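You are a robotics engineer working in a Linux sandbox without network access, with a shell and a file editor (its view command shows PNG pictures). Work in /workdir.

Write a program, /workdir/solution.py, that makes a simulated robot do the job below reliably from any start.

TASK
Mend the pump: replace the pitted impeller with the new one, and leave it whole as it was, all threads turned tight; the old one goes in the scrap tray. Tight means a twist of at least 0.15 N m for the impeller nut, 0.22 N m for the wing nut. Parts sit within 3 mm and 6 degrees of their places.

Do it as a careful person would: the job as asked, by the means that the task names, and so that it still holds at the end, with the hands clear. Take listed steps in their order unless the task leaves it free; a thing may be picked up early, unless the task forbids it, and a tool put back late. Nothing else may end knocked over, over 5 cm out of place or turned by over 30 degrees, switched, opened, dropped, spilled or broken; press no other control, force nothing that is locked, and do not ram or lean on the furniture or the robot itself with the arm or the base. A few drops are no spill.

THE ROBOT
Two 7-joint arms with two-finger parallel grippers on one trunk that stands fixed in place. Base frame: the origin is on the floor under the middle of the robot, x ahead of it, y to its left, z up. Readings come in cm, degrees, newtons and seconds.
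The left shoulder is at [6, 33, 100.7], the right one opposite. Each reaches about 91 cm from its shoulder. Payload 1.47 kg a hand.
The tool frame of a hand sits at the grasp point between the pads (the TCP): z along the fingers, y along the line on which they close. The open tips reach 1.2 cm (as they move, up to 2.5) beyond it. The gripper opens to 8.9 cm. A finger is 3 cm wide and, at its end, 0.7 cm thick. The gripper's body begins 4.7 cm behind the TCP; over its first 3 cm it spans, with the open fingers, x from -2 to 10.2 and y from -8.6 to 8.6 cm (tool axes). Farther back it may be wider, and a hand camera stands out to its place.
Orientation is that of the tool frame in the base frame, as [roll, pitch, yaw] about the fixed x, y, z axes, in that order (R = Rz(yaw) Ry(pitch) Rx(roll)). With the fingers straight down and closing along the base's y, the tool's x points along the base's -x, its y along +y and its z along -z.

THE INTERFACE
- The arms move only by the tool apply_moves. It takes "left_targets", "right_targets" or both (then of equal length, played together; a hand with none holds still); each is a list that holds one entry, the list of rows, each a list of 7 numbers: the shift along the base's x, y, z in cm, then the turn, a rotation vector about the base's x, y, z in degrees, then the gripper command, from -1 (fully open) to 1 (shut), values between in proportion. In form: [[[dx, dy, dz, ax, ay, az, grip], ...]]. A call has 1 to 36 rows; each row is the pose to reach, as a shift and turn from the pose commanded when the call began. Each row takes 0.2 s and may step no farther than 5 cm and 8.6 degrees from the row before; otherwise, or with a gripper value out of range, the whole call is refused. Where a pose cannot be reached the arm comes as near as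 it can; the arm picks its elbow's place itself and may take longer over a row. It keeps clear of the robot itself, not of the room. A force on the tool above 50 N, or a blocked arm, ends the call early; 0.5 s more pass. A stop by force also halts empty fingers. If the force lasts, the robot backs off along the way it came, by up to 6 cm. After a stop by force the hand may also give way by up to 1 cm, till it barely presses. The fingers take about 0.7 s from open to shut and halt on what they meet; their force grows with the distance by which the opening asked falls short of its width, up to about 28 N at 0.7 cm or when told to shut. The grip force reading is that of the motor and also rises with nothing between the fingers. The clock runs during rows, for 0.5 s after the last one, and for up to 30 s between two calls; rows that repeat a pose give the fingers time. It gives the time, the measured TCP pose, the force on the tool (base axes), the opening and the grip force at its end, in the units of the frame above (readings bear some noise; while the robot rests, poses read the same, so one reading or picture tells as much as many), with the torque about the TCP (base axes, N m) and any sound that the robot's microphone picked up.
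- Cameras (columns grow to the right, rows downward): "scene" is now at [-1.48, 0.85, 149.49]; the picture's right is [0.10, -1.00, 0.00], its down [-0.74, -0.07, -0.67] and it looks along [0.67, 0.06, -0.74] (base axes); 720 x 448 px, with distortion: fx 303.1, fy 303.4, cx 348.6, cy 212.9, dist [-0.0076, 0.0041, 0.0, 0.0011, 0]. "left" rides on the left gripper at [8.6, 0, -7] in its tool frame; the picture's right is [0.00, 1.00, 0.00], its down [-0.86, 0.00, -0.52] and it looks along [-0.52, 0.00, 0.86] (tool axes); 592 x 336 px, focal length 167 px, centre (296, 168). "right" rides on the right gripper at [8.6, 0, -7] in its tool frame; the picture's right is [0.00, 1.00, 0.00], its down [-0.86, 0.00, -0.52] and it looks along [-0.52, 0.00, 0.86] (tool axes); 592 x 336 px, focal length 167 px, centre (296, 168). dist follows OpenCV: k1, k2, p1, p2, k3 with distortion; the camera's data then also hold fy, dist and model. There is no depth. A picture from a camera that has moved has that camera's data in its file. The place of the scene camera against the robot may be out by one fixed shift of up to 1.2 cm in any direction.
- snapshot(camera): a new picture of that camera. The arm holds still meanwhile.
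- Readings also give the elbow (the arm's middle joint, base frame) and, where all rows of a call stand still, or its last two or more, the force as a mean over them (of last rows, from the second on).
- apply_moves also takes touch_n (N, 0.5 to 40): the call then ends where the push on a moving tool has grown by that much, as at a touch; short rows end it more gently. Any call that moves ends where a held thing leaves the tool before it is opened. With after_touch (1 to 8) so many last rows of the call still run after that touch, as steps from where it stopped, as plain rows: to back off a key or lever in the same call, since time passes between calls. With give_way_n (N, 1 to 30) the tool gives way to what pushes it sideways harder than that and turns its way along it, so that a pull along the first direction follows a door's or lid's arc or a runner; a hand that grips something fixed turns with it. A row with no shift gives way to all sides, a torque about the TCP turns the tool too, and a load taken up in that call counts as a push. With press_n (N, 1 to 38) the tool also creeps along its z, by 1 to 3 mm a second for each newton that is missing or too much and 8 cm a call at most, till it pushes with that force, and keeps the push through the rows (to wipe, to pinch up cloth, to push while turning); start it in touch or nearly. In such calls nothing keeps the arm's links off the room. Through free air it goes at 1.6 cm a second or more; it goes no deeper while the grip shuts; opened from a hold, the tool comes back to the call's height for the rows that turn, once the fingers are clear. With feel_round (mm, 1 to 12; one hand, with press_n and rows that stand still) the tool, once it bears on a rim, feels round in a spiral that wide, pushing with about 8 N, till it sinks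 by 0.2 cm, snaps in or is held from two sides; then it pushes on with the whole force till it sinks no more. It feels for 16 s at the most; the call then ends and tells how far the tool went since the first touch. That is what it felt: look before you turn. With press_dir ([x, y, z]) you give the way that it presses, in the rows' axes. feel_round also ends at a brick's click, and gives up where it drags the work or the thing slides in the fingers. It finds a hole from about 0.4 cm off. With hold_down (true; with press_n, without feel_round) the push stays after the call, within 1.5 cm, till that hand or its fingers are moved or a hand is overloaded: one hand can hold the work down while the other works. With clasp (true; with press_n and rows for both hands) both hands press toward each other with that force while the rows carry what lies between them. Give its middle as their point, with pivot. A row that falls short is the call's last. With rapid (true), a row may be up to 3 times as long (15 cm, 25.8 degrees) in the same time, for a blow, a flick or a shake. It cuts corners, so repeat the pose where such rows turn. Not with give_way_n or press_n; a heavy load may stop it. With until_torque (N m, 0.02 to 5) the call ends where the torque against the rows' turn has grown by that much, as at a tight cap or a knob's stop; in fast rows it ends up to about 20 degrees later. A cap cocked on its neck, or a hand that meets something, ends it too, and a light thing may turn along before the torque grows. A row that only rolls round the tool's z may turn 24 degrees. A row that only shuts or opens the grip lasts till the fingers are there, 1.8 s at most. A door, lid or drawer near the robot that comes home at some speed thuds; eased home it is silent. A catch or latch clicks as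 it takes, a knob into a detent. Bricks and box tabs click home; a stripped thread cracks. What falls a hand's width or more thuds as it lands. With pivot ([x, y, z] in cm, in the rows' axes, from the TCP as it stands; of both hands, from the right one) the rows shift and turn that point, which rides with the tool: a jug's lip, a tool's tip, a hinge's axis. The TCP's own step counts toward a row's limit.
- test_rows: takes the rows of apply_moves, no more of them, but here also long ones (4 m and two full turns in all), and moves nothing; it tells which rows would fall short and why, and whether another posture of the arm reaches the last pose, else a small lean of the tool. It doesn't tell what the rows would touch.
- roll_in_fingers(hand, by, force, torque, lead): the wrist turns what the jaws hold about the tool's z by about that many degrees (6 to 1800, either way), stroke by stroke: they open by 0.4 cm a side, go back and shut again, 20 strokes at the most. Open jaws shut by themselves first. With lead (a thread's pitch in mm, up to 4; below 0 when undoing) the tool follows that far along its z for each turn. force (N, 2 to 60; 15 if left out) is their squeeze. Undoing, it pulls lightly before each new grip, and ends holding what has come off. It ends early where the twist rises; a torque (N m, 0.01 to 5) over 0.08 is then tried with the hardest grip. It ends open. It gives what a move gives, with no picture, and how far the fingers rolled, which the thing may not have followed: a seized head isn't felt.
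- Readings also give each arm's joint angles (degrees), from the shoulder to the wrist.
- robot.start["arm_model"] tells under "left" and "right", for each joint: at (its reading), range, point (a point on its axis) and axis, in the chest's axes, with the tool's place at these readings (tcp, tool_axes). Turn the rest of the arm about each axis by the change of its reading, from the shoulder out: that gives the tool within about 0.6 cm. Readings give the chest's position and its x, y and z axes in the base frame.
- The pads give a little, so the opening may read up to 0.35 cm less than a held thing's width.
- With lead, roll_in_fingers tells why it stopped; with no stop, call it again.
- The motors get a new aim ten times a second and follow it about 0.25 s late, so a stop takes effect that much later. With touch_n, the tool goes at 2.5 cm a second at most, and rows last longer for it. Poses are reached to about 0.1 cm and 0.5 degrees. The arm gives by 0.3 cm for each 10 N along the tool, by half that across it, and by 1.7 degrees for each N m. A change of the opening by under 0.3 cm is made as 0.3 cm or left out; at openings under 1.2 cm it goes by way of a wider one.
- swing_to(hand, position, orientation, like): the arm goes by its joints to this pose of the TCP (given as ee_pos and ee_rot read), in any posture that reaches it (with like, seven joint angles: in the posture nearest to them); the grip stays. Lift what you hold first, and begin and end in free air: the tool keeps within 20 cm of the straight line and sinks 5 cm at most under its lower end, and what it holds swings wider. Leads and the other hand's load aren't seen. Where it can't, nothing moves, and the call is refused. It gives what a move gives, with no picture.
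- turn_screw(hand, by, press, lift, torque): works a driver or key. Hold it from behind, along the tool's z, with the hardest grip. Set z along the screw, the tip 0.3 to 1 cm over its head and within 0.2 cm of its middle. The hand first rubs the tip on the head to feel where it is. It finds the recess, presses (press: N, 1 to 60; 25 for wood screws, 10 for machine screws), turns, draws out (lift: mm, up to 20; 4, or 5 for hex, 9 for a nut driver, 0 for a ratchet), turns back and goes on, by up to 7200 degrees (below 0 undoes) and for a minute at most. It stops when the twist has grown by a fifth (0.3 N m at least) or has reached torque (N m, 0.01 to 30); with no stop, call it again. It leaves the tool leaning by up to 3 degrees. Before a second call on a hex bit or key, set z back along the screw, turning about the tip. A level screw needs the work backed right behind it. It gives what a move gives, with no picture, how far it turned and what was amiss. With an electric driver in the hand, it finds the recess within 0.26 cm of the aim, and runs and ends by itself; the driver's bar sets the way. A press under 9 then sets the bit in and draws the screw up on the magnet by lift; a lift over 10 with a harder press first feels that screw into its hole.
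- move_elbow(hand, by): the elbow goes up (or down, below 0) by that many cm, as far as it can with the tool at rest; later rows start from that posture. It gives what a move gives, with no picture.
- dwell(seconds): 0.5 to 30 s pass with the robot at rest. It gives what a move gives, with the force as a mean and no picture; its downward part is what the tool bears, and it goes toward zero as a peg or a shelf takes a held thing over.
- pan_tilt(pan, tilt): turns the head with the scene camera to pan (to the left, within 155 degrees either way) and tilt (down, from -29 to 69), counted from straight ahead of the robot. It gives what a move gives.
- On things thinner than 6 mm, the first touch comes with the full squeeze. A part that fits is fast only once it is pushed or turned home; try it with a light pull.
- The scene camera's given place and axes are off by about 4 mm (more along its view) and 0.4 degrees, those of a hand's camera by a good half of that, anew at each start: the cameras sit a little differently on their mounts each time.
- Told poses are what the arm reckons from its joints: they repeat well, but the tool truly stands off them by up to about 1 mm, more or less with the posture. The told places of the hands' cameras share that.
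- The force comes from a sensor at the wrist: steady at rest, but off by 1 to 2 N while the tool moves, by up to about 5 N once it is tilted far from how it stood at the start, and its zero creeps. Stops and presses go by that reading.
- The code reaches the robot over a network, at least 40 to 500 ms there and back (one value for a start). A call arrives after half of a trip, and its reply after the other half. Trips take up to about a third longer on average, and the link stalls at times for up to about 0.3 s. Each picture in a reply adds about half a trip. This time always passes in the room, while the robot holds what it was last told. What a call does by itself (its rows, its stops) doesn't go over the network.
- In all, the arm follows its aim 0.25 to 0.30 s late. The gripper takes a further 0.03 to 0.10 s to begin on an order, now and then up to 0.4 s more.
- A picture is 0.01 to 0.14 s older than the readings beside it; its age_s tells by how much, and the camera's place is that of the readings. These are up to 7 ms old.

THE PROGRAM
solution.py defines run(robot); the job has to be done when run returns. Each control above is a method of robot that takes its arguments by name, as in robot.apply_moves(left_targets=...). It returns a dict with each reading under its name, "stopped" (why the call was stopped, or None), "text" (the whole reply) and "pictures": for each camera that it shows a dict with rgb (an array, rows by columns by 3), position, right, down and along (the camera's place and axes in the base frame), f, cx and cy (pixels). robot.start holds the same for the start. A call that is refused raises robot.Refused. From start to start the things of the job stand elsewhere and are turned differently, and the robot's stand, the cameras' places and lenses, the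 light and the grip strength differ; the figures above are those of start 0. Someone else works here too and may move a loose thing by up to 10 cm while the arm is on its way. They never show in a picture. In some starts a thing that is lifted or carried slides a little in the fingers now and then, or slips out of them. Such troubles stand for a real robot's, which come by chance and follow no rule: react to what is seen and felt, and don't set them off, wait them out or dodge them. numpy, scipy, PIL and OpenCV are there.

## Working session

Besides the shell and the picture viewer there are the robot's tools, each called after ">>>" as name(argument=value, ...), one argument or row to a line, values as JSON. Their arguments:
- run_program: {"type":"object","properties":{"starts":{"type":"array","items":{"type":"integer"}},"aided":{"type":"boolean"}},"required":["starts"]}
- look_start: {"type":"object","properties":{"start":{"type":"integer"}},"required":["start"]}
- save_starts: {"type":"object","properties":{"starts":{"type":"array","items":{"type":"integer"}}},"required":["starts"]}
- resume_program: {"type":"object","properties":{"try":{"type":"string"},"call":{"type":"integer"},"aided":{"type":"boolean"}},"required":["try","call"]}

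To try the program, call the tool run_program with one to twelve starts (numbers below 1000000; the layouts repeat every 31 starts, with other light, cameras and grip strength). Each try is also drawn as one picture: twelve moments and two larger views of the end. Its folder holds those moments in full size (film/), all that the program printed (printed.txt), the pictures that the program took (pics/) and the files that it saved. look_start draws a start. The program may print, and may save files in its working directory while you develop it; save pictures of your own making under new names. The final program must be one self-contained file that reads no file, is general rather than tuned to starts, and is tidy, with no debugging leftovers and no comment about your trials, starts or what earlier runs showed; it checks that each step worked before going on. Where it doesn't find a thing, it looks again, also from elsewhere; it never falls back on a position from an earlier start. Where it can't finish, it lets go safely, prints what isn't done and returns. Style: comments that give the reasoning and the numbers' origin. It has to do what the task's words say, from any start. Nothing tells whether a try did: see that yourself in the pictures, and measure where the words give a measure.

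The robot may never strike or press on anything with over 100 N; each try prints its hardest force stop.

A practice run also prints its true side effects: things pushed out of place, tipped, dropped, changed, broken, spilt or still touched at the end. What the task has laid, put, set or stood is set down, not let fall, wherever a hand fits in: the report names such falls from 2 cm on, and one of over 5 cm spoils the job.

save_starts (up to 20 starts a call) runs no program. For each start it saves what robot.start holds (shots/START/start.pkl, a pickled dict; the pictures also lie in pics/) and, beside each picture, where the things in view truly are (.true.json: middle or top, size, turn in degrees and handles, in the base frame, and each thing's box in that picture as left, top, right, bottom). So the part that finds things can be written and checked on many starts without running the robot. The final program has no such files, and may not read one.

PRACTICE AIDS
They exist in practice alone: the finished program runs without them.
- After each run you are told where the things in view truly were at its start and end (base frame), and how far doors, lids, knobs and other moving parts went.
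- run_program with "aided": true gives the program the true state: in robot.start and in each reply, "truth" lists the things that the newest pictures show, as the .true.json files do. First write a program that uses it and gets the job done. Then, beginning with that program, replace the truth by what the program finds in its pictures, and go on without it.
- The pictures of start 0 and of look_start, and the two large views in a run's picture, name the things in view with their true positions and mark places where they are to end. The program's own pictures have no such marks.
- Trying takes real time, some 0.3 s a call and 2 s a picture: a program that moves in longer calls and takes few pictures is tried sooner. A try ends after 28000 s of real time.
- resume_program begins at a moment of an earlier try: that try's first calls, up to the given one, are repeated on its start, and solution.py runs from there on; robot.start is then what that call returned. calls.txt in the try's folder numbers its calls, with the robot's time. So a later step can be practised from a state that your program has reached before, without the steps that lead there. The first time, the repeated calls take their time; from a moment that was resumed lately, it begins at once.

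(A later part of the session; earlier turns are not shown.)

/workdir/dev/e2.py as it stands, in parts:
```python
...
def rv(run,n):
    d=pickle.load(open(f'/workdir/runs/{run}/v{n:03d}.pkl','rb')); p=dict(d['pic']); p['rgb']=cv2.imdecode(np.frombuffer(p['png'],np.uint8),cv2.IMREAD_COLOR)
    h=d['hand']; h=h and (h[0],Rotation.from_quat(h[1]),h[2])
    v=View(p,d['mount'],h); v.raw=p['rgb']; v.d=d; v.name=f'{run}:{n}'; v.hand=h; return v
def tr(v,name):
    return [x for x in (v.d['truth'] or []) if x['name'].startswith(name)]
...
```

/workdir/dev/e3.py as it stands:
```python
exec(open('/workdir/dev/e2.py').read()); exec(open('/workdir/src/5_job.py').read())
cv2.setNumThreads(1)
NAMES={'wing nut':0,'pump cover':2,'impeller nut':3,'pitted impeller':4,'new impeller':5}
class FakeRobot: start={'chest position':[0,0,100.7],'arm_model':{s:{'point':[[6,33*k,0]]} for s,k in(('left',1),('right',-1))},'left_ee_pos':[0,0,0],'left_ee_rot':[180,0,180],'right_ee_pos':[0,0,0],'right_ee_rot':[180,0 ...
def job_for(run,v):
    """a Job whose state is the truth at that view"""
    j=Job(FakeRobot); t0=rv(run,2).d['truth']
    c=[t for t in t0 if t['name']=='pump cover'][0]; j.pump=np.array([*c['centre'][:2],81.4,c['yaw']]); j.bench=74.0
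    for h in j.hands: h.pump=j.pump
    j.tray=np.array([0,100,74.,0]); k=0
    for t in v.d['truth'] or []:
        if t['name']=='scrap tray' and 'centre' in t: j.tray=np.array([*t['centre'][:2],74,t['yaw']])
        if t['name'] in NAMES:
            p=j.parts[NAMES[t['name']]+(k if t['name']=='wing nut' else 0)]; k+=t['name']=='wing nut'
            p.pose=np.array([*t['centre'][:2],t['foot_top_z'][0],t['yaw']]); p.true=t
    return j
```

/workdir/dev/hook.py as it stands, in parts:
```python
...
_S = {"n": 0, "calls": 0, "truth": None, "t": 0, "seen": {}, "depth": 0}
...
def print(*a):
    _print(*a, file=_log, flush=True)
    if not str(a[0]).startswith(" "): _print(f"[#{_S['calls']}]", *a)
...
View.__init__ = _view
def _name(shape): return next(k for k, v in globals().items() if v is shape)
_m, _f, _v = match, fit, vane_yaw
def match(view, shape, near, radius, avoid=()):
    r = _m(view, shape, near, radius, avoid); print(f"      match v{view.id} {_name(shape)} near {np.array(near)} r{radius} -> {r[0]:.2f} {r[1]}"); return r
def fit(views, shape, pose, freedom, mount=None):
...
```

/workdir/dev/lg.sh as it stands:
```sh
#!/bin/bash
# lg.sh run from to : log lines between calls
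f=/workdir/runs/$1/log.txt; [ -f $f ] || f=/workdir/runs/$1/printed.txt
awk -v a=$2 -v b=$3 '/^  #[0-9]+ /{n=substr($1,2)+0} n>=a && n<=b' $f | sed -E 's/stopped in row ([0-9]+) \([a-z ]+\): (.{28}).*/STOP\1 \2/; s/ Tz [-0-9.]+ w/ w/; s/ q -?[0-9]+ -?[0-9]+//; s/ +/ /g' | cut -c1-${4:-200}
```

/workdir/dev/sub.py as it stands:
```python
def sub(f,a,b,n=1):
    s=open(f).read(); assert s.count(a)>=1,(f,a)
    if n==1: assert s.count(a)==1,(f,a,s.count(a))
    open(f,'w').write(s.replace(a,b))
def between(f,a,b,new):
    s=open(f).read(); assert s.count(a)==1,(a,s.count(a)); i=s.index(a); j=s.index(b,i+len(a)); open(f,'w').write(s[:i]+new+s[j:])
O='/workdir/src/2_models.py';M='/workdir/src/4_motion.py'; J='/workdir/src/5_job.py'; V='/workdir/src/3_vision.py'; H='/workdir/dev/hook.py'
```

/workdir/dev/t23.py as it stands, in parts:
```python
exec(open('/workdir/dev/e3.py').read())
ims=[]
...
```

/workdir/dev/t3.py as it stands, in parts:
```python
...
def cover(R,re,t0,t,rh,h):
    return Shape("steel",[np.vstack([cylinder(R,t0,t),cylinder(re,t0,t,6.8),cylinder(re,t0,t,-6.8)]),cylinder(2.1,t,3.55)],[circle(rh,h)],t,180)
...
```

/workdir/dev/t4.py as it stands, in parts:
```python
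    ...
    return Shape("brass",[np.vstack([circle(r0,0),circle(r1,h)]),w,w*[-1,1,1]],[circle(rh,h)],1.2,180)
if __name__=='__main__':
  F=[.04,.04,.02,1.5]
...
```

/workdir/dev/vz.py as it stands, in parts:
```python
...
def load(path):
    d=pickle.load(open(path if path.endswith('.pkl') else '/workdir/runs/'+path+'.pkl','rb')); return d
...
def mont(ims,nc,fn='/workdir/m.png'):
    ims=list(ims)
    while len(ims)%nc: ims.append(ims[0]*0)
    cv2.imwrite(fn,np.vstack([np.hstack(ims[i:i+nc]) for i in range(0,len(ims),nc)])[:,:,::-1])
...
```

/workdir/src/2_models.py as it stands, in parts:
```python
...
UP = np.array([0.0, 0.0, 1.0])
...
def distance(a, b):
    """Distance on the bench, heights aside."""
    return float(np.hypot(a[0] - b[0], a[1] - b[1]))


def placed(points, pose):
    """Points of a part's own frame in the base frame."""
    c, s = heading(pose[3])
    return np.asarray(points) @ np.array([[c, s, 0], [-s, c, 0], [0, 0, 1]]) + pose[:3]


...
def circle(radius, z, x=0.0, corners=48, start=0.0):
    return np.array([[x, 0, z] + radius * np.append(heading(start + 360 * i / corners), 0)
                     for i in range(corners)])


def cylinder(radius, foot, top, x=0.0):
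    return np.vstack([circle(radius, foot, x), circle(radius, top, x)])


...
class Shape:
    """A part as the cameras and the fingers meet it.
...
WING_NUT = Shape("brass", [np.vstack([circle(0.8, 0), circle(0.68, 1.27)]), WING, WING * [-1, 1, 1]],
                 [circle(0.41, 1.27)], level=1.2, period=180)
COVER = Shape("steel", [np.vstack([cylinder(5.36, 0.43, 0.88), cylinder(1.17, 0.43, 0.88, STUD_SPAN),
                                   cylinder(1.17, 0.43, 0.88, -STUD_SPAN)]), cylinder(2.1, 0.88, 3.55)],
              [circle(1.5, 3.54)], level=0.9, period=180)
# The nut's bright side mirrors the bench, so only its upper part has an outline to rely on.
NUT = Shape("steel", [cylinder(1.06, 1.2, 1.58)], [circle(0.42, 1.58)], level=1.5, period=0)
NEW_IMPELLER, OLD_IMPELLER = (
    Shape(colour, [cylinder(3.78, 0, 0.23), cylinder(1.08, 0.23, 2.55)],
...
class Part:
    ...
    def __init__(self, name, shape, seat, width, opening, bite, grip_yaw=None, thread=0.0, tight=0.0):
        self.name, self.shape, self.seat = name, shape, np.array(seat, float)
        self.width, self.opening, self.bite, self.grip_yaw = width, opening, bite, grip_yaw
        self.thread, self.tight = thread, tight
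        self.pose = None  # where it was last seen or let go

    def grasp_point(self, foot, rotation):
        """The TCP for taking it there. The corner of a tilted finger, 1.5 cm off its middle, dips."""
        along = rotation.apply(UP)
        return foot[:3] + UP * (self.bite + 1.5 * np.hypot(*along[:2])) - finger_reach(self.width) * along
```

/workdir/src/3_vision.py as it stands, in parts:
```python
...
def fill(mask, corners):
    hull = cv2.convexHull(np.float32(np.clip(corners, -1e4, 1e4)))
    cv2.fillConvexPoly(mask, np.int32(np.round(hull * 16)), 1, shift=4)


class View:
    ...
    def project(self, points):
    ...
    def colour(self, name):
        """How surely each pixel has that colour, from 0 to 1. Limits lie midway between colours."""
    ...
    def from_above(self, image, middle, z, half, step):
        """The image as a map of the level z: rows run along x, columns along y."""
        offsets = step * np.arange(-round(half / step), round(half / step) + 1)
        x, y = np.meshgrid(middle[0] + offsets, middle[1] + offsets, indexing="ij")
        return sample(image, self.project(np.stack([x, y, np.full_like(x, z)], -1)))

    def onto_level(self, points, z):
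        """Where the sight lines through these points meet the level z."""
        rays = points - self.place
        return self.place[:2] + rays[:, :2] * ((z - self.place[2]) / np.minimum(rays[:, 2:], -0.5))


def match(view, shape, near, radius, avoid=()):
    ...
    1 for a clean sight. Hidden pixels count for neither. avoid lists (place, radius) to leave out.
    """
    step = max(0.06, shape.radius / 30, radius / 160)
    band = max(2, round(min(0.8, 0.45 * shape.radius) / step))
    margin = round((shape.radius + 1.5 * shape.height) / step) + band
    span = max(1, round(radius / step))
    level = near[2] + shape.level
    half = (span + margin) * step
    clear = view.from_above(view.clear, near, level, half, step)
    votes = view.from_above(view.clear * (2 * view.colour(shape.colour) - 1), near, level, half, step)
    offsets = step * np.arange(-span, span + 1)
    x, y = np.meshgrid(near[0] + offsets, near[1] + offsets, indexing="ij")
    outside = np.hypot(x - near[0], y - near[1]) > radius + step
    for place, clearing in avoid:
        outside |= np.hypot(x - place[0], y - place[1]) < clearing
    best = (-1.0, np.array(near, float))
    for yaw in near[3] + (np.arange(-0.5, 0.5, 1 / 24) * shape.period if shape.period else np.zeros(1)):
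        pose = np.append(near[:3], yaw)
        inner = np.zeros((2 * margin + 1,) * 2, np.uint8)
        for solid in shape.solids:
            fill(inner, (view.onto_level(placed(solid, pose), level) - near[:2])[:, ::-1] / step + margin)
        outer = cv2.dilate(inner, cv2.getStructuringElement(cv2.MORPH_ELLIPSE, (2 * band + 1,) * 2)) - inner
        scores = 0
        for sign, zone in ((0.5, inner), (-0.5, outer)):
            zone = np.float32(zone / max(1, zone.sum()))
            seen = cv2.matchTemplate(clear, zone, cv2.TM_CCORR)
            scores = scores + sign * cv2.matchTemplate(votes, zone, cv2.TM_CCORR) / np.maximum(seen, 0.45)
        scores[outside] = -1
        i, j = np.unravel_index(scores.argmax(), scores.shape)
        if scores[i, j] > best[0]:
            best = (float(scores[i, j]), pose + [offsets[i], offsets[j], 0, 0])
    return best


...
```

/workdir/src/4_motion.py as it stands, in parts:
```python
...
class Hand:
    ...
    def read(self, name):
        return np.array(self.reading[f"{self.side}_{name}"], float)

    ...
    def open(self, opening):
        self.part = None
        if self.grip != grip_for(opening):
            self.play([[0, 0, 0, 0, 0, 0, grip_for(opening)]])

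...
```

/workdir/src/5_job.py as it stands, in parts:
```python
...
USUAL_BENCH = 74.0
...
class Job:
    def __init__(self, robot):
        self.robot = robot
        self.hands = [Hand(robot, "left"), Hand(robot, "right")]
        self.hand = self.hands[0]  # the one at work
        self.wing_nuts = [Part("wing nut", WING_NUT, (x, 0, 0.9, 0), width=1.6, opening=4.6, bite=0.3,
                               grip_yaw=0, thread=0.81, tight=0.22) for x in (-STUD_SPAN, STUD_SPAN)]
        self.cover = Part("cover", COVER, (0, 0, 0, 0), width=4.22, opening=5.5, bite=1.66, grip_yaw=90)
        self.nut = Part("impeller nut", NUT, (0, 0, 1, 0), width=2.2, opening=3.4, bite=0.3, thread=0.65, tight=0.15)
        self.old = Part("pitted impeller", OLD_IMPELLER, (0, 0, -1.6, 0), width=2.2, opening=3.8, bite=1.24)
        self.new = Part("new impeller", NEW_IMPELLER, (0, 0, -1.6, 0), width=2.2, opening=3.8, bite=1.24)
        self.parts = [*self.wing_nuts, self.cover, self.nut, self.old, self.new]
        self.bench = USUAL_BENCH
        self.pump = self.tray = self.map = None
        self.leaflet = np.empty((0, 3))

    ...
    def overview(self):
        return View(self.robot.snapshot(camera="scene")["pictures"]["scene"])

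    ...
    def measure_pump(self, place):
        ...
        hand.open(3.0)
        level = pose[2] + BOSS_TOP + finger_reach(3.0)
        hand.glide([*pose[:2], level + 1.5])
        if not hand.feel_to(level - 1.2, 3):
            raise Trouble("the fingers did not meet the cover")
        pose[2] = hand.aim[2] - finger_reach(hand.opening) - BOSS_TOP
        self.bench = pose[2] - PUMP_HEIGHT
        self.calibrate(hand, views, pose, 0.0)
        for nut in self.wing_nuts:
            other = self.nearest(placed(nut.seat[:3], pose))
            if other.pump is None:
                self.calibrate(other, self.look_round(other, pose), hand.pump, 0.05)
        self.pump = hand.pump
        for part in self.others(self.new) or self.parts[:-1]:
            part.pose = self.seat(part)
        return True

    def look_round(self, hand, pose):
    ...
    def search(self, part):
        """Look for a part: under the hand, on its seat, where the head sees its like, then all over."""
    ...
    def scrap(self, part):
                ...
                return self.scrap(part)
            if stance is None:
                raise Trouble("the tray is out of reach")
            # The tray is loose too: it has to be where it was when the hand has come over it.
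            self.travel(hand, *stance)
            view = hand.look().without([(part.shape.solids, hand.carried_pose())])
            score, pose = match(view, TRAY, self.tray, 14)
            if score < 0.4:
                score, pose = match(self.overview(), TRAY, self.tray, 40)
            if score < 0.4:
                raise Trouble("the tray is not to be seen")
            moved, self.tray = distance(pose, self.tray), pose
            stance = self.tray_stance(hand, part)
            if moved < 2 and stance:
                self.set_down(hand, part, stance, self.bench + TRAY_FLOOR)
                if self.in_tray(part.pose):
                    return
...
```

```bash
cd /workdir; cat > dev/drops.py <<'E'
import sys,re,glob,os,math
for r in sorted(sum([glob.glob('/workdir/runs/'+a+'*') for a in sys.argv[1:]],[])):
    L=open(r+'/log.txt',errors='ignore').read().split('\n')
    pump=[l for l in L if 'T pump cover' in l][0]; pump=[float(x) for x in re.search(r'\[(.*), (.*)\]',pump).groups()]
    for i,l in enumerate(L):
        if l.startswith('DROP'):
            name=re.match(r'DROP (.*) from',l)[1]; views=0; last=None; vs=[]
            for k in L[i+1:]:
                if 'VIEW' in k: views+=1; vs.append(k.split()[2])
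                if views>=2 or k.startswith('DROP'): break
                if re.match(r'\s+T (pump )?'+name+r' \[',k): last=k.strip()
            print(os.path.basename(r)[4:],'pump',pump[1],l[5:l.index(']')+1],'->',last and last[last.index('['):],'v',vs[:1])
E
python3 dev/drops.py 023
```

```text
start1 pump 10.0 wing nut from [65.91  1.09 89.56] -> [64.5, -142.4] foot 0.0 yaw 112.0 tilt 0 v ['9']
start1 pump 10.0 wing nut from [57.14 18.43 89.56] -> [58.9, 18.4] foot 74.0 yaw 72.0 tilt 0 v ['23']
start1 pump 10.0 impeller nut from [64.18  9.94 89.56] -> [64.9, 9.4] foot 79.5 yaw -32.0 tilt 55 v ['31']
start10 pump 10.0 wing nut from [60.88 -3.66 89.63] -> [61.5, -3.4] foot 74.0 yaw -70.0 tilt 0 v ['9']
start10 pump 10.0 wing nut from [66.98 16.41 89.63] -> [48.6, 6.5] foot 73.2 yaw -127.0 tilt 97 v ['12']
start10 pump 10.0 impeller nut from [60.38 10.86 89.63] -> [26.5, 10.6] foot -0.1 yaw 133.0 tilt 90 v ['25']
start10 pump 10.0 new impeller from [ 68.54 -24.67  85.56] -> [68.9, -25.0] foot 74.0 yaw -158.0 tilt 0 v ['32']
start13 pump -10.0 impeller nut from [ 66.13 -11.5   89.57] -> [63.9, -12.0] foot 81.4 yaw -95.0 tilt 180 v ['20']
start27 pump 5.0 wing nut from [65.05 -4.44 89.54] -> [65.8, -4.0] foot 74.0 yaw 96.0 tilt 0 v ['13']
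start27 pump 5.0 wing nut from [61.75 13.1  89.54] -> [61.9, 13.2] foot 74.0 yaw -69.0 tilt 0 v ['16']
start27 pump 5.0 cover from [67.35  8.31 89.54] -> [57.8, 13.5] foot 72.8 yaw -102.0 tilt 19 v ['19']
start27 pump 5.0 new impeller from [ 68.95 -20.83  88.42] -> [68.6, -20.8] foot 74.0 yaw -76.0 tilt 0 v ['52']
start27 pump 5.0 impeller nut from [55.03 -1.89 85.14] -> [51.6, 1.5] foot 74.0 yaw -84.0 tilt 180 v ['67']
start27 pump 5.0 impeller nut from [51.55  1.41 85.14] -> [51.8, 0.9] foot 74.0 yaw -86.0 tilt 180 v ['71']
start28 pump 0.0 wing nut from [65.54 -9.02 89.51] -> [55.4, -16.3] foot 73.3 yaw 108.0 tilt 97 v ['13']
start28 pump 0.0 wing nut from [62.27  9.89 89.51] -> [63.3, 9.4] foot 74.0 yaw 44.0 tilt 0 v ['29']
start28 pump 0.0 impeller nut from [61.49 -3.26 89.51] -> [27.1, 43.9] foot 0.0 yaw 60.0 tilt 180 v ['37']
start29 pump -5.0 cover from [67.11 -9.17 89.51] -> [64.0, -13.4] foot 71.3 yaw -63.0 tilt 68 v ['19']
start3 pump 5.0 wing nut from [63.27 -6.04 89.54] -> [63.5, -5.8] foot 74.0 yaw 100.0 tilt 0 v ['13']
start3 pump 5.0 wing nut from [65.   13.92 89.54] -> [65.0, 13.8] foot 74.0 yaw -5.0 tilt 0 v ['16']
start3 pump 5.0 impeller nut from [60.72  6.74 89.54] -> [63.6, 6.0] foot 81.4 yaw 45.0 tilt 0 v ['24']
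start30 pump 0.0 wing nut from [66.35 -7.9  89.47] -> [51.0, -23.9] foot 73.7 yaw -69.0 tilt 97 v ['13']
start30 pump 0.0 impeller nut from [58.24  5.3  89.47] -> [-54.6, 135.0] foot -0.3 yaw 58.0 tilt 90 v ['28']
start4 pump 0.0 wing nut from [58.26 10.34 89.55] -> [59.1, 9.9] foot 74.0 yaw 83.0 tilt 0 v ['16']
start4 pump 0.0 cover from [66.65  8.58 89.55] -> [58.5, 14.4] foot 73.3 yaw -132.0 tilt 15 v ['19']
start5 pump -10.0 pitted impeller from [ 68.02 -10.01  89.53] -> [68.0, -10.0] foot 79.8 yaw -91.0 tilt 0 v ['22']
start5 pump -10.0 pitted impeller from [67.57 -7.07 89.53] -> [67.5, -6.0] foot 78.5 yaw 115.0 tilt 109 v ['24']
start6 pump 0.0 wing nut from [ 69.97 -12.57  89.51] -> [69.9, -14.2] foot 74.0 yaw 3.0 tilt 0 v ['13']
start6 pump 0.0 impeller nut from [60.75 -1.75 89.51] -> [-175.4, 81.4] foot -0.1 yaw -51.0 tilt 90 v ['24']
start7 pump 0.0 cover from [68.33  6.21 89.6 ] -> [68.3, 3.2] foot 82.5 yaw -90.0 tilt 8 v ['19']
```

```bash
cd /workdir; dev/lg.sh 023_start27 345 381 170 | grep -v -E "match|search>travel|let_go|rest" | head -50; cat > dev/t24.py <<'E'
exec(open('/workdir/dev/e3.py').read())
ims=[]
def best_view(run,name,tilt,lo,hi):
    c=[]
    for n in range(lo,hi):
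        try: d=pickle.load(open(f'/workdir/runs/{run}/v{n:03d}.pkl','rb'))
        except: break
        for t in d['truth'] or []:
            if t['name']==name and abs(t['tilt']-tilt)<3 and d['hand']: c.append((distance(t['centre'],d['hand'][0]),n,t))
    return sorted(c,key=lambda e:e[0])
def crop(run,n,t,half=55,k=2.8):
    v=rv(run,n); uv=v.project(np.array(t['centre'])); off=half-uv
    im=cv2.warpAffine(v.raw,np.array([[k,0,off[0]*k],[0,k,off[1]*k]],float),(int(2*half*k),int(2*half*k)),flags=cv2.INTER_CUBIC); im=(255*(im/255.)**0.8).astype(np.uint8)
    cv2.putText(im,f"{run[4:]}:{n} t{t['tilt']}",(5,18),0,0.5,(255,255,0),1); return im
if __name__=='__main__':
  for run,name,tilt,lo,hi,k,half in [('023_start27','impeller nut',180,67,75,3,40),('023_start27','impeller nut',0,60,67,1,40),('023_start13','impeller nut',180,20,40,1,55),('023_start3','impeller nut',0,24,40,1,55),('023_start1','impeller nut',55,31,50,2,55),('023_start28','wing nut',97,13,40,2,40),('023_start30','wing nut',97,13,40,1,40),('023_start7','pump cover',8,19,22,1,110),('023_start29','pump cover',68,19,22,1,110),('023_start4','pump cover',15,19,22,1,110),('023_start5','pitted impeller',109,24,26,1,80)]:
    for d,n,t in best_view(run,name,tilt,lo,hi)[:k]: ims.append(cv2.resize(crop(run,n,t,half,154/half),(308,308))); print(run,n,t['centre'],t['size'],t['yaw'],t['tilt'])
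  mont(ims,5)
E
python3 dev/t24.py
```

```text
 #345 712 screw_on>catch_thread l n11 [ 0. 0. -0.18 -240. ] -> [67.99, 4.95, 85.58] [-180.0, -0.1, -144.1] F[1.0, -1.3, -1.2] w 2.2 g 27.6 
 T impeller nut [68.1, 5.0] foot 82.8 yaw -102.0 tilt 180
 #346 714 screw_on>catch_thread l n1 [0. 0. 0.45 0. ] -> [68.0, 4.97, 86.08] [-180.0, -0.1, -144.1] F[1.0, -0.8, -1.3] w 2.2 g 27.9 
 T impeller nut [68.1, 5.0] foot 83.3 yaw -102.0 tilt 180
 #347 716 screw_on>catch_thread l n6 [0. 0. 1.45 0. ] {'touch_n': 4} -> [67.93, 5.01, 87.54] [-180.0, -0.1, -144.1] F[1.0, -0.7, -1.4] w 2.2 g 27.9 
 T impeller nut [68.0, 5.1] foot 84.7 yaw -102.0 tilt 180
 #348 721 screw_on>catch_thread l n24 [ 0. 0. 0. 120.] -> [67.96, 4.91, 87.51] [179.6, 0.1, -24.7] F[1.0, -0.7, -1.1] w 2.2 g 27.6 
 T impeller nut [67.9, 5.0] foot 84.7 yaw 18.0 tilt 180
 #349 727 screw_on>catch_thread l n24 [ 0. 0. 0. 120.] -> [67.96, 4.98, 87.53] [179.8, 0.1, 95.5] F[0.9, -0.8, -1.1] w 2.2 g 28.5 
 T impeller nut [68.0, 4.9] foot 84.7 yaw 138.0 tilt 180
 #350 VIEW 76 screw_on>catch_thread>measure_hold
 fit v76 NUT from [ 68.06 4.94 84.71 2024.06] -> [ 68.05 4.94 84.69 2024.06] q 0.28 
 fit v76 NUT from [ 68.06 4.94 84.31 2024.06] -> [ 68.06 4.94 84.64 2024.06] q 0.28 
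 fit v76 NUT from [ 68.06 4.94 83.91 2024.06] -> [ 68.06 4.95 83.78 2024.06] q 0.37 
 #351 728 screw_on>catch_thread>offer l n1 [ 0. 0.03 -0.72 0. ] -> [67.97, 4.95, 86.8] [179.9, 0.1, 95.4] F[1.0, -0.8, -1.2] w 2.2 g 27.7 
 #352 731 screw_on>catch_thread l n10 [ 0. 0. -1.5 0. ] {'touch_n': 3} -> [67.99, 5.0, 85.76] [179.8, 0.1, 95.4] F[0.8, -0.7, -0.9] w 2.2 g 28.4 STOP10 the force on the t
 T impeller nut [68.0, 4.9] foot 82.9 yaw 138.0 tilt 180
 #353 738 screw_on>catch_thread l n3 [0. 0. 0. 0.] {'press_n': 8, 'feel_round': 4} -> [67.86, 5.11, 85.19] [178.6, 0.5, 95.6] F[1.8, -0.9, -0.2] w 2.2 g 27.7 STOP3 it san
 T impeller nut [67.9, 5.0] foot 82.4 yaw 138.0 tilt 179
 #354 741 screw_on>catch_thread l n11 [ 0. 0. -0.18 -240. ] -> [67.88, 4.97, 85.21] [179.2, 0.7, -144.7] F[4.1, -2.8, 0.1] w 2.2 g 27.9 
 T impeller nut [68.0, 5.1] foot 82.4 yaw -102.0 tilt 179
 #355 742 screw_on>catch_thread l n1 [0. 0. 0.45 0. ] -> [67.85, 4.92, 85.47] [179.1, 0.6, -144.8] F[4.4, -3.7, -2.0] w 2.2 g 28.2 
 T impeller nut [67.9, 5.0] foot 82.7 yaw -103.0 tilt 179
 #356 744 screw_on>catch_thread l n6 [0. 0. 1.45 0. ] {'touch_n': 4} -> [67.78, 5.15, 86.95] [178.8, 0.7, -144.3] F[1.0, -0.7, -1.3] w 2.2 g 27.7 
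 T impeller nut [67.9, 5.2] foot 84.1 yaw -102.0 tilt 179
 #357 750 screw_on>catch_thread l n24 [ 0. 0. 0. 120.04] -> [67.85, 5.07, 86.95] [179.3, 0.2, -24.4] F[0.9, -0.8, -1.2] w 2.2 g 28.0 
 T impeller nut [67.8, 5.1] foot 84.2 yaw 18.0 tilt 180
 #358 755 screw_on>catch_thread l n24 [ 0. 0. 0. 120.05] -> [67.83, 5.11, 86.9] [179.9, -0.1, 95.6] F[1.0, -0.6, -1.2] w 2.2 g 28.2 
 T impeller nut [67.9, 5.1] foot 84.1 yaw 138.0 tilt 179
 #359 VIEW 77 screw_on>catch_thread>measure_hold
 fit v77 NUT from [ 67.91 5.11 84.1 2024.06] -> [ 67.91 5.11 84.08 2024.06] q 0.35 
 fit v77 NUT from [ 67.91 5.11 83.7 2024.06] -> [ 67.93 5.1 84.01 2024.06] q 0.35 
 fit v77 NUT from [ 67.91 5.11 83.3 2024.06] -> [ 67.91 5.11 83.14 2024.06] q 0.26 
 #360 757 screw_on>catch_thread>offer l n1 [ 0.16 -0.13 -0.11 -0. ] -> [67.95, 4.97, 86.82] [179.9, -0.1, 95.6] F[0.9, -0.6, -1.1] w 2.2 g 28.4 
 T impeller nut [68.0, 4.9] foot 84.0 yaw 138.0 tilt 179
 #361 760 screw_on>catch_thread l n10 [ 0. 0. -1.5 0. ] {'touch_n': 3} -> [68.01, 4.99, 85.69] [179.9, -0.1, 95.6] F[0.9, -0.3, -1.1] w 2.2 g 27.9 STOP10 the force on the
 T impeller nut [68.0, 4.9] foot 82.9 yaw 138.0 tilt 179
 #362 767 screw_on>catch_thread l n3 [0. 0. 0. 0.] {'press_n': 8, 'feel_round': 4} -> [67.85, 5.1, 85.18] [178.8, 0.4, 95.7] F[1.7, -0.9, -0.6] w 2.2 g 27.8 STOP3 it sank
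 #363 770 screw_on>catch_thread l n11 [ 0. 0. -0.18 -240. ] -> [67.88, 4.96, 85.2] [179.1, 0.4, -144.6] F[2.9, -3.3, 1.2] w 2.2 g 27.9 
 T impeller nut [68.0, 5.0] foot 82.4 yaw -102.0 tilt 180
 #364 771 screw_on>catch_thread l n1 [0. 0. 0.45 0. ] -> [67.89, 4.95, 85.36] [179.0, 0.4, -144.7] F[4.6, -4.2, -2.9] w 2.2 g 27.9 
 T impeller nut [67.9, 5.0] foot 82.6 yaw -103.0 tilt 180
 #365 773 screw_on>catch_thread l n6 [0. 0. 1.45 0. ] {'touch_n': 4} -> [67.81, 5.09, 86.95] [178.8, 0.4, -144.3] F[1.0, -0.8, -1.2] w 2.2 g 28.0 
 #366 779 screw_on>catch_thread l n24 [ 0. 0. 0. 120.] -> [67.85, 5.08, 86.9] [179.4, 0.3, -24.5] F[1.2, -0.6, -1.1] w 2.2 g 27.7 
 T impeller nut [67.8, 5.1] foot 84.1 yaw 18.0 tilt 180
 #367 784 screw_on>catch_thread l n24 [ 0. 0. 0. 120.] -> [67.85, 5.08, 86.93] [179.9, 0.1, 95.6] F[1.0, -0.9, -1.1] w 2.2 g 27.3 
 T impeller nut [67.9, 5.0] foot 84.1 yaw 138.0 tilt 179
 #368 VIEW 78 screw_on>catch_thread>measure_hold
 fit v78 NUT from [ 67.93 5.06 84.1 2024.06] -> [ 67.94 5.06 84.09 2024.06] q 0.37 
 fit v78 NUT from [ 67.93 5.06 83.7 2024.06] -> [ 67.96 5.06 84. 2024.06] q 0.39 
023_start27 70 [51.6, 1.5, 74.8] [2.2, 2.2, 1.6] -84.0 180
023_start27 68 [51.6, 1.5, 74.8] [2.2, 2.2, 1.6] -84.0 180
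023_start27 69 [51.6, 1.5, 74.8] [2.2, 2.2, 1.6] -84.0 180
023_start27 66 [54.9, -1.9, 74.8] [2.2, 2.2, 1.6] -178.0 0
023_start13 20 [63.9, -12.0, 82.2] [2.2, 2.2, 1.6] -95.0 180
023_start3 25 [63.6, 6.0, 82.2] [2.2, 2.2, 1.6] 45.0 0
023_start1 31 [64.9, 9.4, 81.2] [2.2, 2.2, 1.6] -32.0 55
023_start1 32 [64.9, 9.4, 81.2] [2.2, 2.2, 1.6] -32.0 55
023_start28 23 [55.4, -16.3, 74.7] [3.8, 1.7, 2.3] 108.0 97
023_start28 13 [55.4, -16.3, 74.7] [3.8, 1.7, 2.3] 108.0 97
023_start30 17 [51.0, -23.9, 74.7] [3.8, 1.7, 2.3] -69.0 97
023_start7 20 [68.3, 3.2, 85.5] [16.0, 10.8, 3.6] -90.0 8
023_start29 19 [64.0, -13.4, 79.7] [16.0, 10.8, 3.6] -63.0 68
023_start4 19 [58.5, 14.4, 77.6] [16.0, 10.8, 3.6] -132.0 15
023_start5 24 [67.5, -6.0, 82.8] [7.6, 7.6, 2.6] 115.0 109
```

View /workdir/m.png

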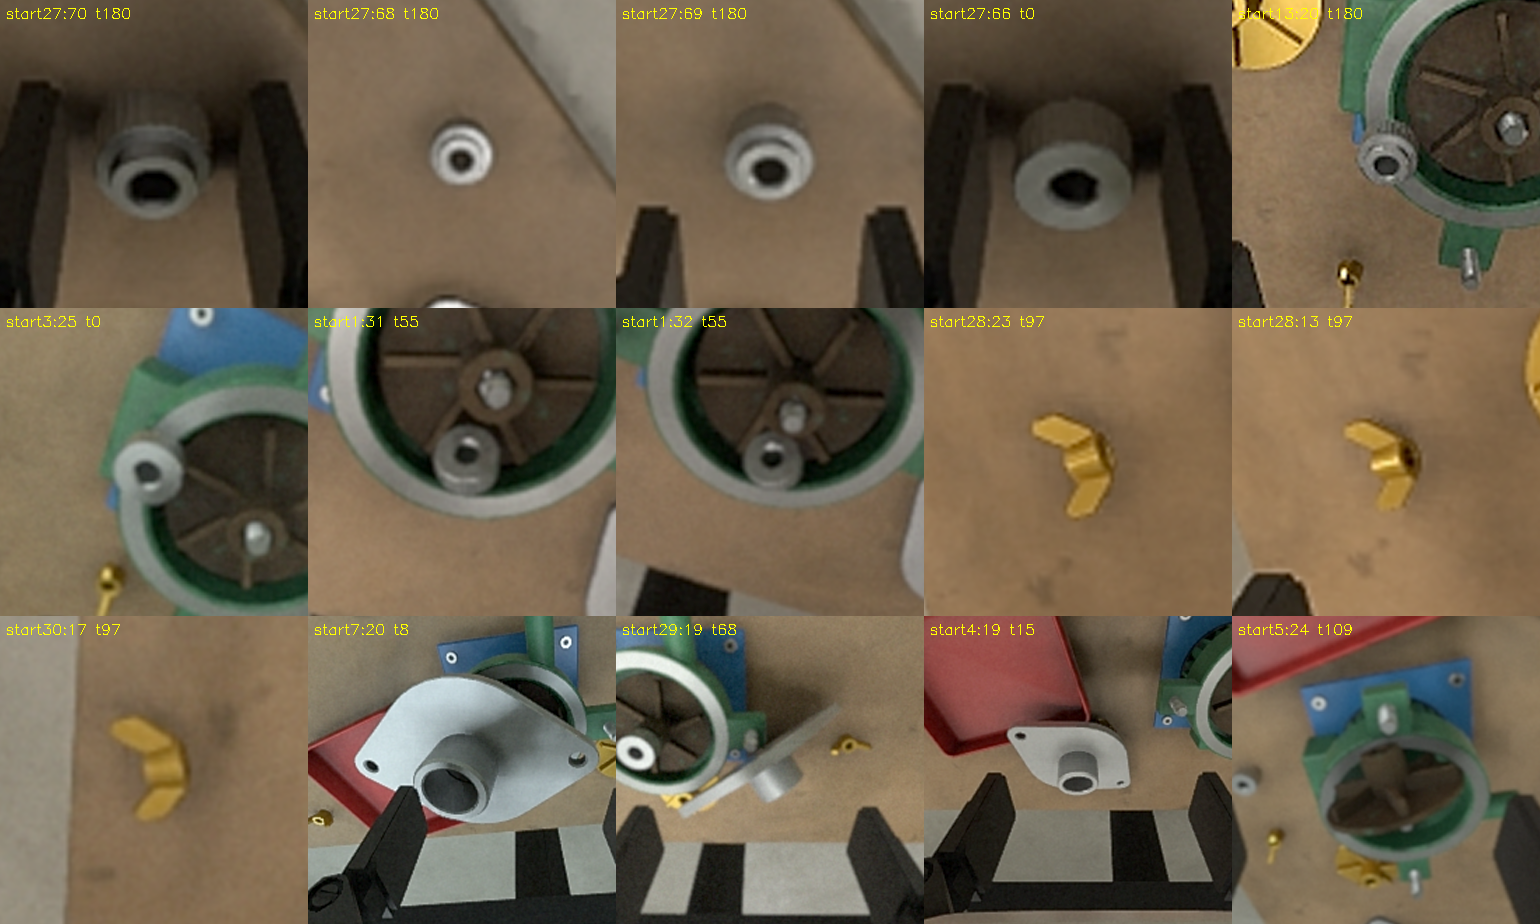

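```bash
cd /workdir; cp -r src /tmp/src_022; cat > dev/t25.py <<'E'
exec(open('/workdir/dev/e3.py').read())
ims=[]
INV=Shape('steel',[cylinder(1.07,0.0,1.2),cylinder(0.8,1.2,1.58)],[circle(0.42,1.58)],1.3,0)
for run,n in [('023_start27',70),('023_start27',69),('023_start27',66)]:
    v=rv(run,n); t=tr(v,'impeller nut')[0]; p=np.array([*t['centre'][:2],74,0])
    uv=v.project(np.array(t['centre'])); half=30; k=8; off=half-uv
    im=cv2.warpAffine(v.raw,np.array([[k,0,off[0]*k],[0,k,off[1]*k]],float),(2*half*k,2*half*k),flags=cv2.INTER_CUBIC); im=(255*(im/255.)**0.6).astype(np.uint8)
    for c in ([circle(1.08,1.2),circle(0.8,1.58),circle(0.42,1.58),circle(1.08,0)] if t['tilt'] else [circle(1.08,1.58),circle(1.08,0.4),circle(.42,1.58)]):
        for q in v.project(placed(c,p)): cv2.circle(im,tuple(np.int32((q+off)*k)),1,(0,255,255),-1)
    ims.append(im)
mont(ims,3)
E
python3 dev/t25.py; python3 - <<'E'
import pickle
s=pickle.load(open(sorted(__import__('glob').glob('/workdir/shots/*/start.pkl'))[0],'rb')); print(s['arm_model']['left']['range'], s['arm_model']['right']['range'])
E
```

```text
[[-175.0, 175.0], [-116.0, 118.0], [-175.0, 175.0], [-3.0, 181.0], [-175.0, 175.0], [-95.0, 178.0], [-175.0, 175.0]] [[-175.0, 175.0], [-116.0, 118.0], [-175.0, 175.0], [-3.0, 181.0], [-175.0, 175.0], [-95.0, 178.0], [-175.0, 175.0]]
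```

View /workdir/m.png

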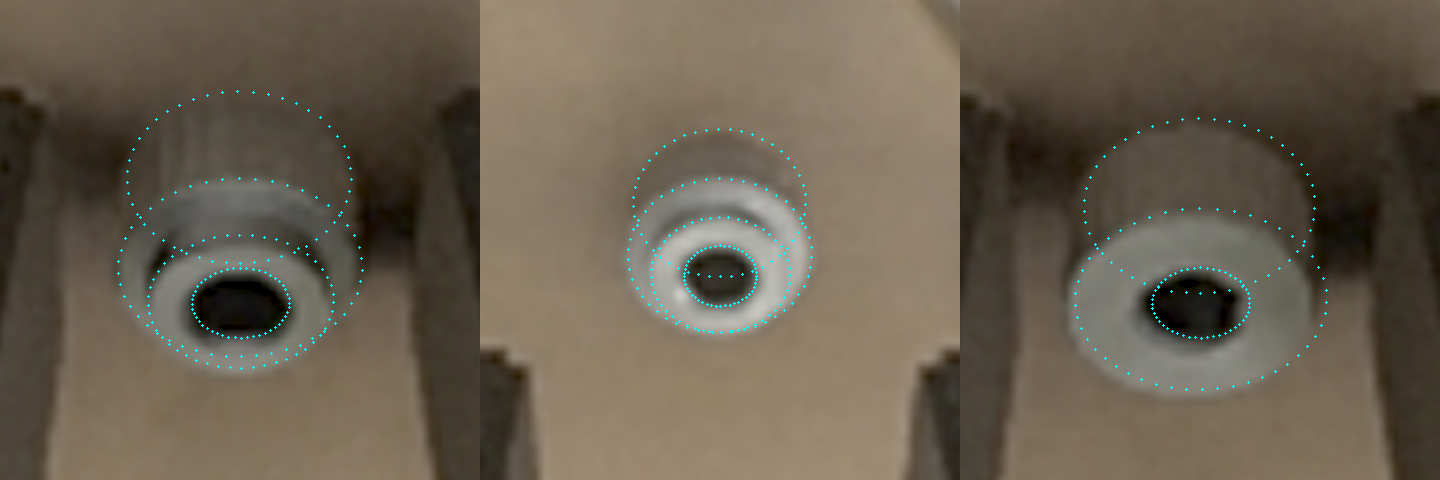

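```bash
cd /workdir; cat > /tmp/p4.py <<'E'
exec(open('/workdir/dev/sub.py').read())
# ---------------- models
sub(O,'''# The nut's bright side mirrors the bench, so only its upper part has an outline to rely on.
NUT = Shape("steel", [cylinder(1.06, 1.2, 1.58)], [circle(0.42, 1.58)], level=1.5, period=0)
''','''# The nut has a collar at its foot. Standing, its bright side mirrors the bench, so that only its upper
# part has an outline to rely on.
WHOLE_NUT = Shape("steel", [cylinder(0.8, 0, 0.4), cylinder(1.06, 0.4, 1.58)],
                  [circle(0.42, 1.58), circle(0.42, 0)[::-1]], level=1, period=0)
NUT = Shape("steel", [cylinder(1.06, 1.2, 1.58)], [circle(0.42, 1.58)], level=1.5, period=0)
UPTURNED_NUT = Shape("steel", [cylinder(1.06, 0.85, 1.18), cylinder(0.8, 1.18, 1.58)], NUT.holes, level=1.3, period=0)
''')
sub(O,'''        self.pose = None  # where it was last seen or let go
''','''        self.pose = None  # where it was last seen or let go
        self.upright, self.tilt = self, 0
        self.postures = []  # how it may lie after a fall

    def may_lie(self, shape, grip, opening, *leans):
        """Add postures, each given as (spin, tilt): the shape spun about its axis, then leaned toward +x.

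        Each is a part of its own, whose origin lies under the point of its axis at the height grip,
        level with its lowest corner. Fingers that close along y take it across its axis.
        """
        for spin, tilt in leans:
            turn = Rotation.from_euler("zy", [spin, tilt], degrees=True)
            middle = turn.apply(grip * UP)
            origin = np.append(middle[:2], turn.apply(np.vstack(shape.solids))[:, 2].min())
            # A hole's corners run counterclockwise, seen from outside.
            holes = [turn.apply(hole) - origin for hole in shape.holes]
            holes = [hole for hole in holes if cv2.contourArea(np.float32(hole[:, :2]), True) > 0.25]
            posture = copy.copy(self)
            posture.shape = Shape(shape.colour, [turn.apply(solid) - origin for solid in shape.solids], holes,
                                  level=shape.level, period=360 if tilt % 180 else shape.period)
            posture.tilt, posture.opening, posture.bite = tilt, opening, max(0.2, middle[2] - origin[2] - 0.7)
            posture.grip_yaw = 0 if 30 < tilt < 180 else None
            self.postures.append(posture)
''')
# ---------------- match over several views
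sub(V,'def match(view, shape, near, radius, avoid=()):','def match(views, shape, near, radius, avoid=()):')
between(V,'    clear = view.from_above(view.clear, near, level, half, step)','    offsets = step * np.arange(-span','''    maps = [[view.from_above(image, near, level, half, step)
             for image in (view.clear, view.clear * (2 * view.colour(shape.colour) - 1))] for view in views]
''')
between(V,'        inner = np.zeros((2 * margin + 1,) * 2, np.uint8)','        scores[outside] = -1','''        scores = 0
        for view, (clear, votes) in zip(views, maps):
            inner = np.zeros((2 * margin + 1,) * 2, np.uint8)
            for solid in shape.solids:
                fill(inner, (view.onto_level(placed(solid, pose), level) - near[:2])[:, ::-1] / step + margin)
            outer = cv2.dilate(inner, cv2.getStructuringElement(cv2.MORPH_ELLIPSE, (2 * band + 1,) * 2)) - inner
            for sign, zone in ((0.5, inner), (-0.5, outer)):
                zone = np.float32(zone / max(1, zone.sum()))
                seen = np.maximum(cv2.matchTemplate(clear, zone, cv2.TM_CCORR), 0.45)
                scores = scores + sign * cv2.matchTemplate(votes, zone, cv2.TM_CCORR) / seen / len(views)
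''')
import re
s=open(J).read(); s=re.sub(r'match\(view, ','match([view], ',s); s=s.replace('match(self.overview(), ','match([self.overview()], '); open(J,'w').write(s)
sub(H,'''def match(view, shape, near, radius, avoid=()):
    r = _m(view, shape, near, radius, avoid); print(f"      match v{view.id} {_name(shape)} near {np.array(near)} r{radius} -> {r[0]:.2f} {r[1]}"); return r''','''def match(views, shape, near, radius, avoid=()):
    r = _m(views, shape, near, radius, avoid)
    if len(views) == 1: print(f"      match v{views[0].id} {_name(shape)} near {np.array(near)} r{radius} -> {r[0]:.2f} {r[1]}")
    return r''')
sub(H,'def _name(shape): return next(k for k, v in globals().items() if v is shape)','def _name(shape): return next((k for k, v in globals().items() if v is shape), None) or next(f"{p.name}/{p.tilt}" for q in _S["job"].parts for p in q.postures if p.shape is shape)')
sub(J,'''        self.bench = USUAL_BENCH
''','''        for nut in self.wing_nuts:
            nut.may_lie(WING_NUT, 1.2, 5.4, (0, 0), (90, 97))
        self.cover.may_lie(COVER, 2.4, 6.2, (0, 0), *[(spin, tilt) for spin in (0, 45, 90, 135) for tilt in (9, 18)])
        self.nut.may_lie(NUT, 1, 3.6, (0, 0))
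        self.nut.may_lie(WHOLE_NUT, 0.9, 3.6, (0, 45), (0, 90), (0, 135), (0, 180))
        for impeller in self.old, self.new:
            impeller.may_lie(impeller.shape, 1.94, 4.2, (0, 0), (0, 14), (0, 28))
        self.bench = USUAL_BENCH
''')
E
python3 /tmp/p4.py; grep -n "may_lie(NUT" src/5_job.py
```

```text
33:        self.nut.may_lie(NUT, 1, 3.6, (0, 0))
```

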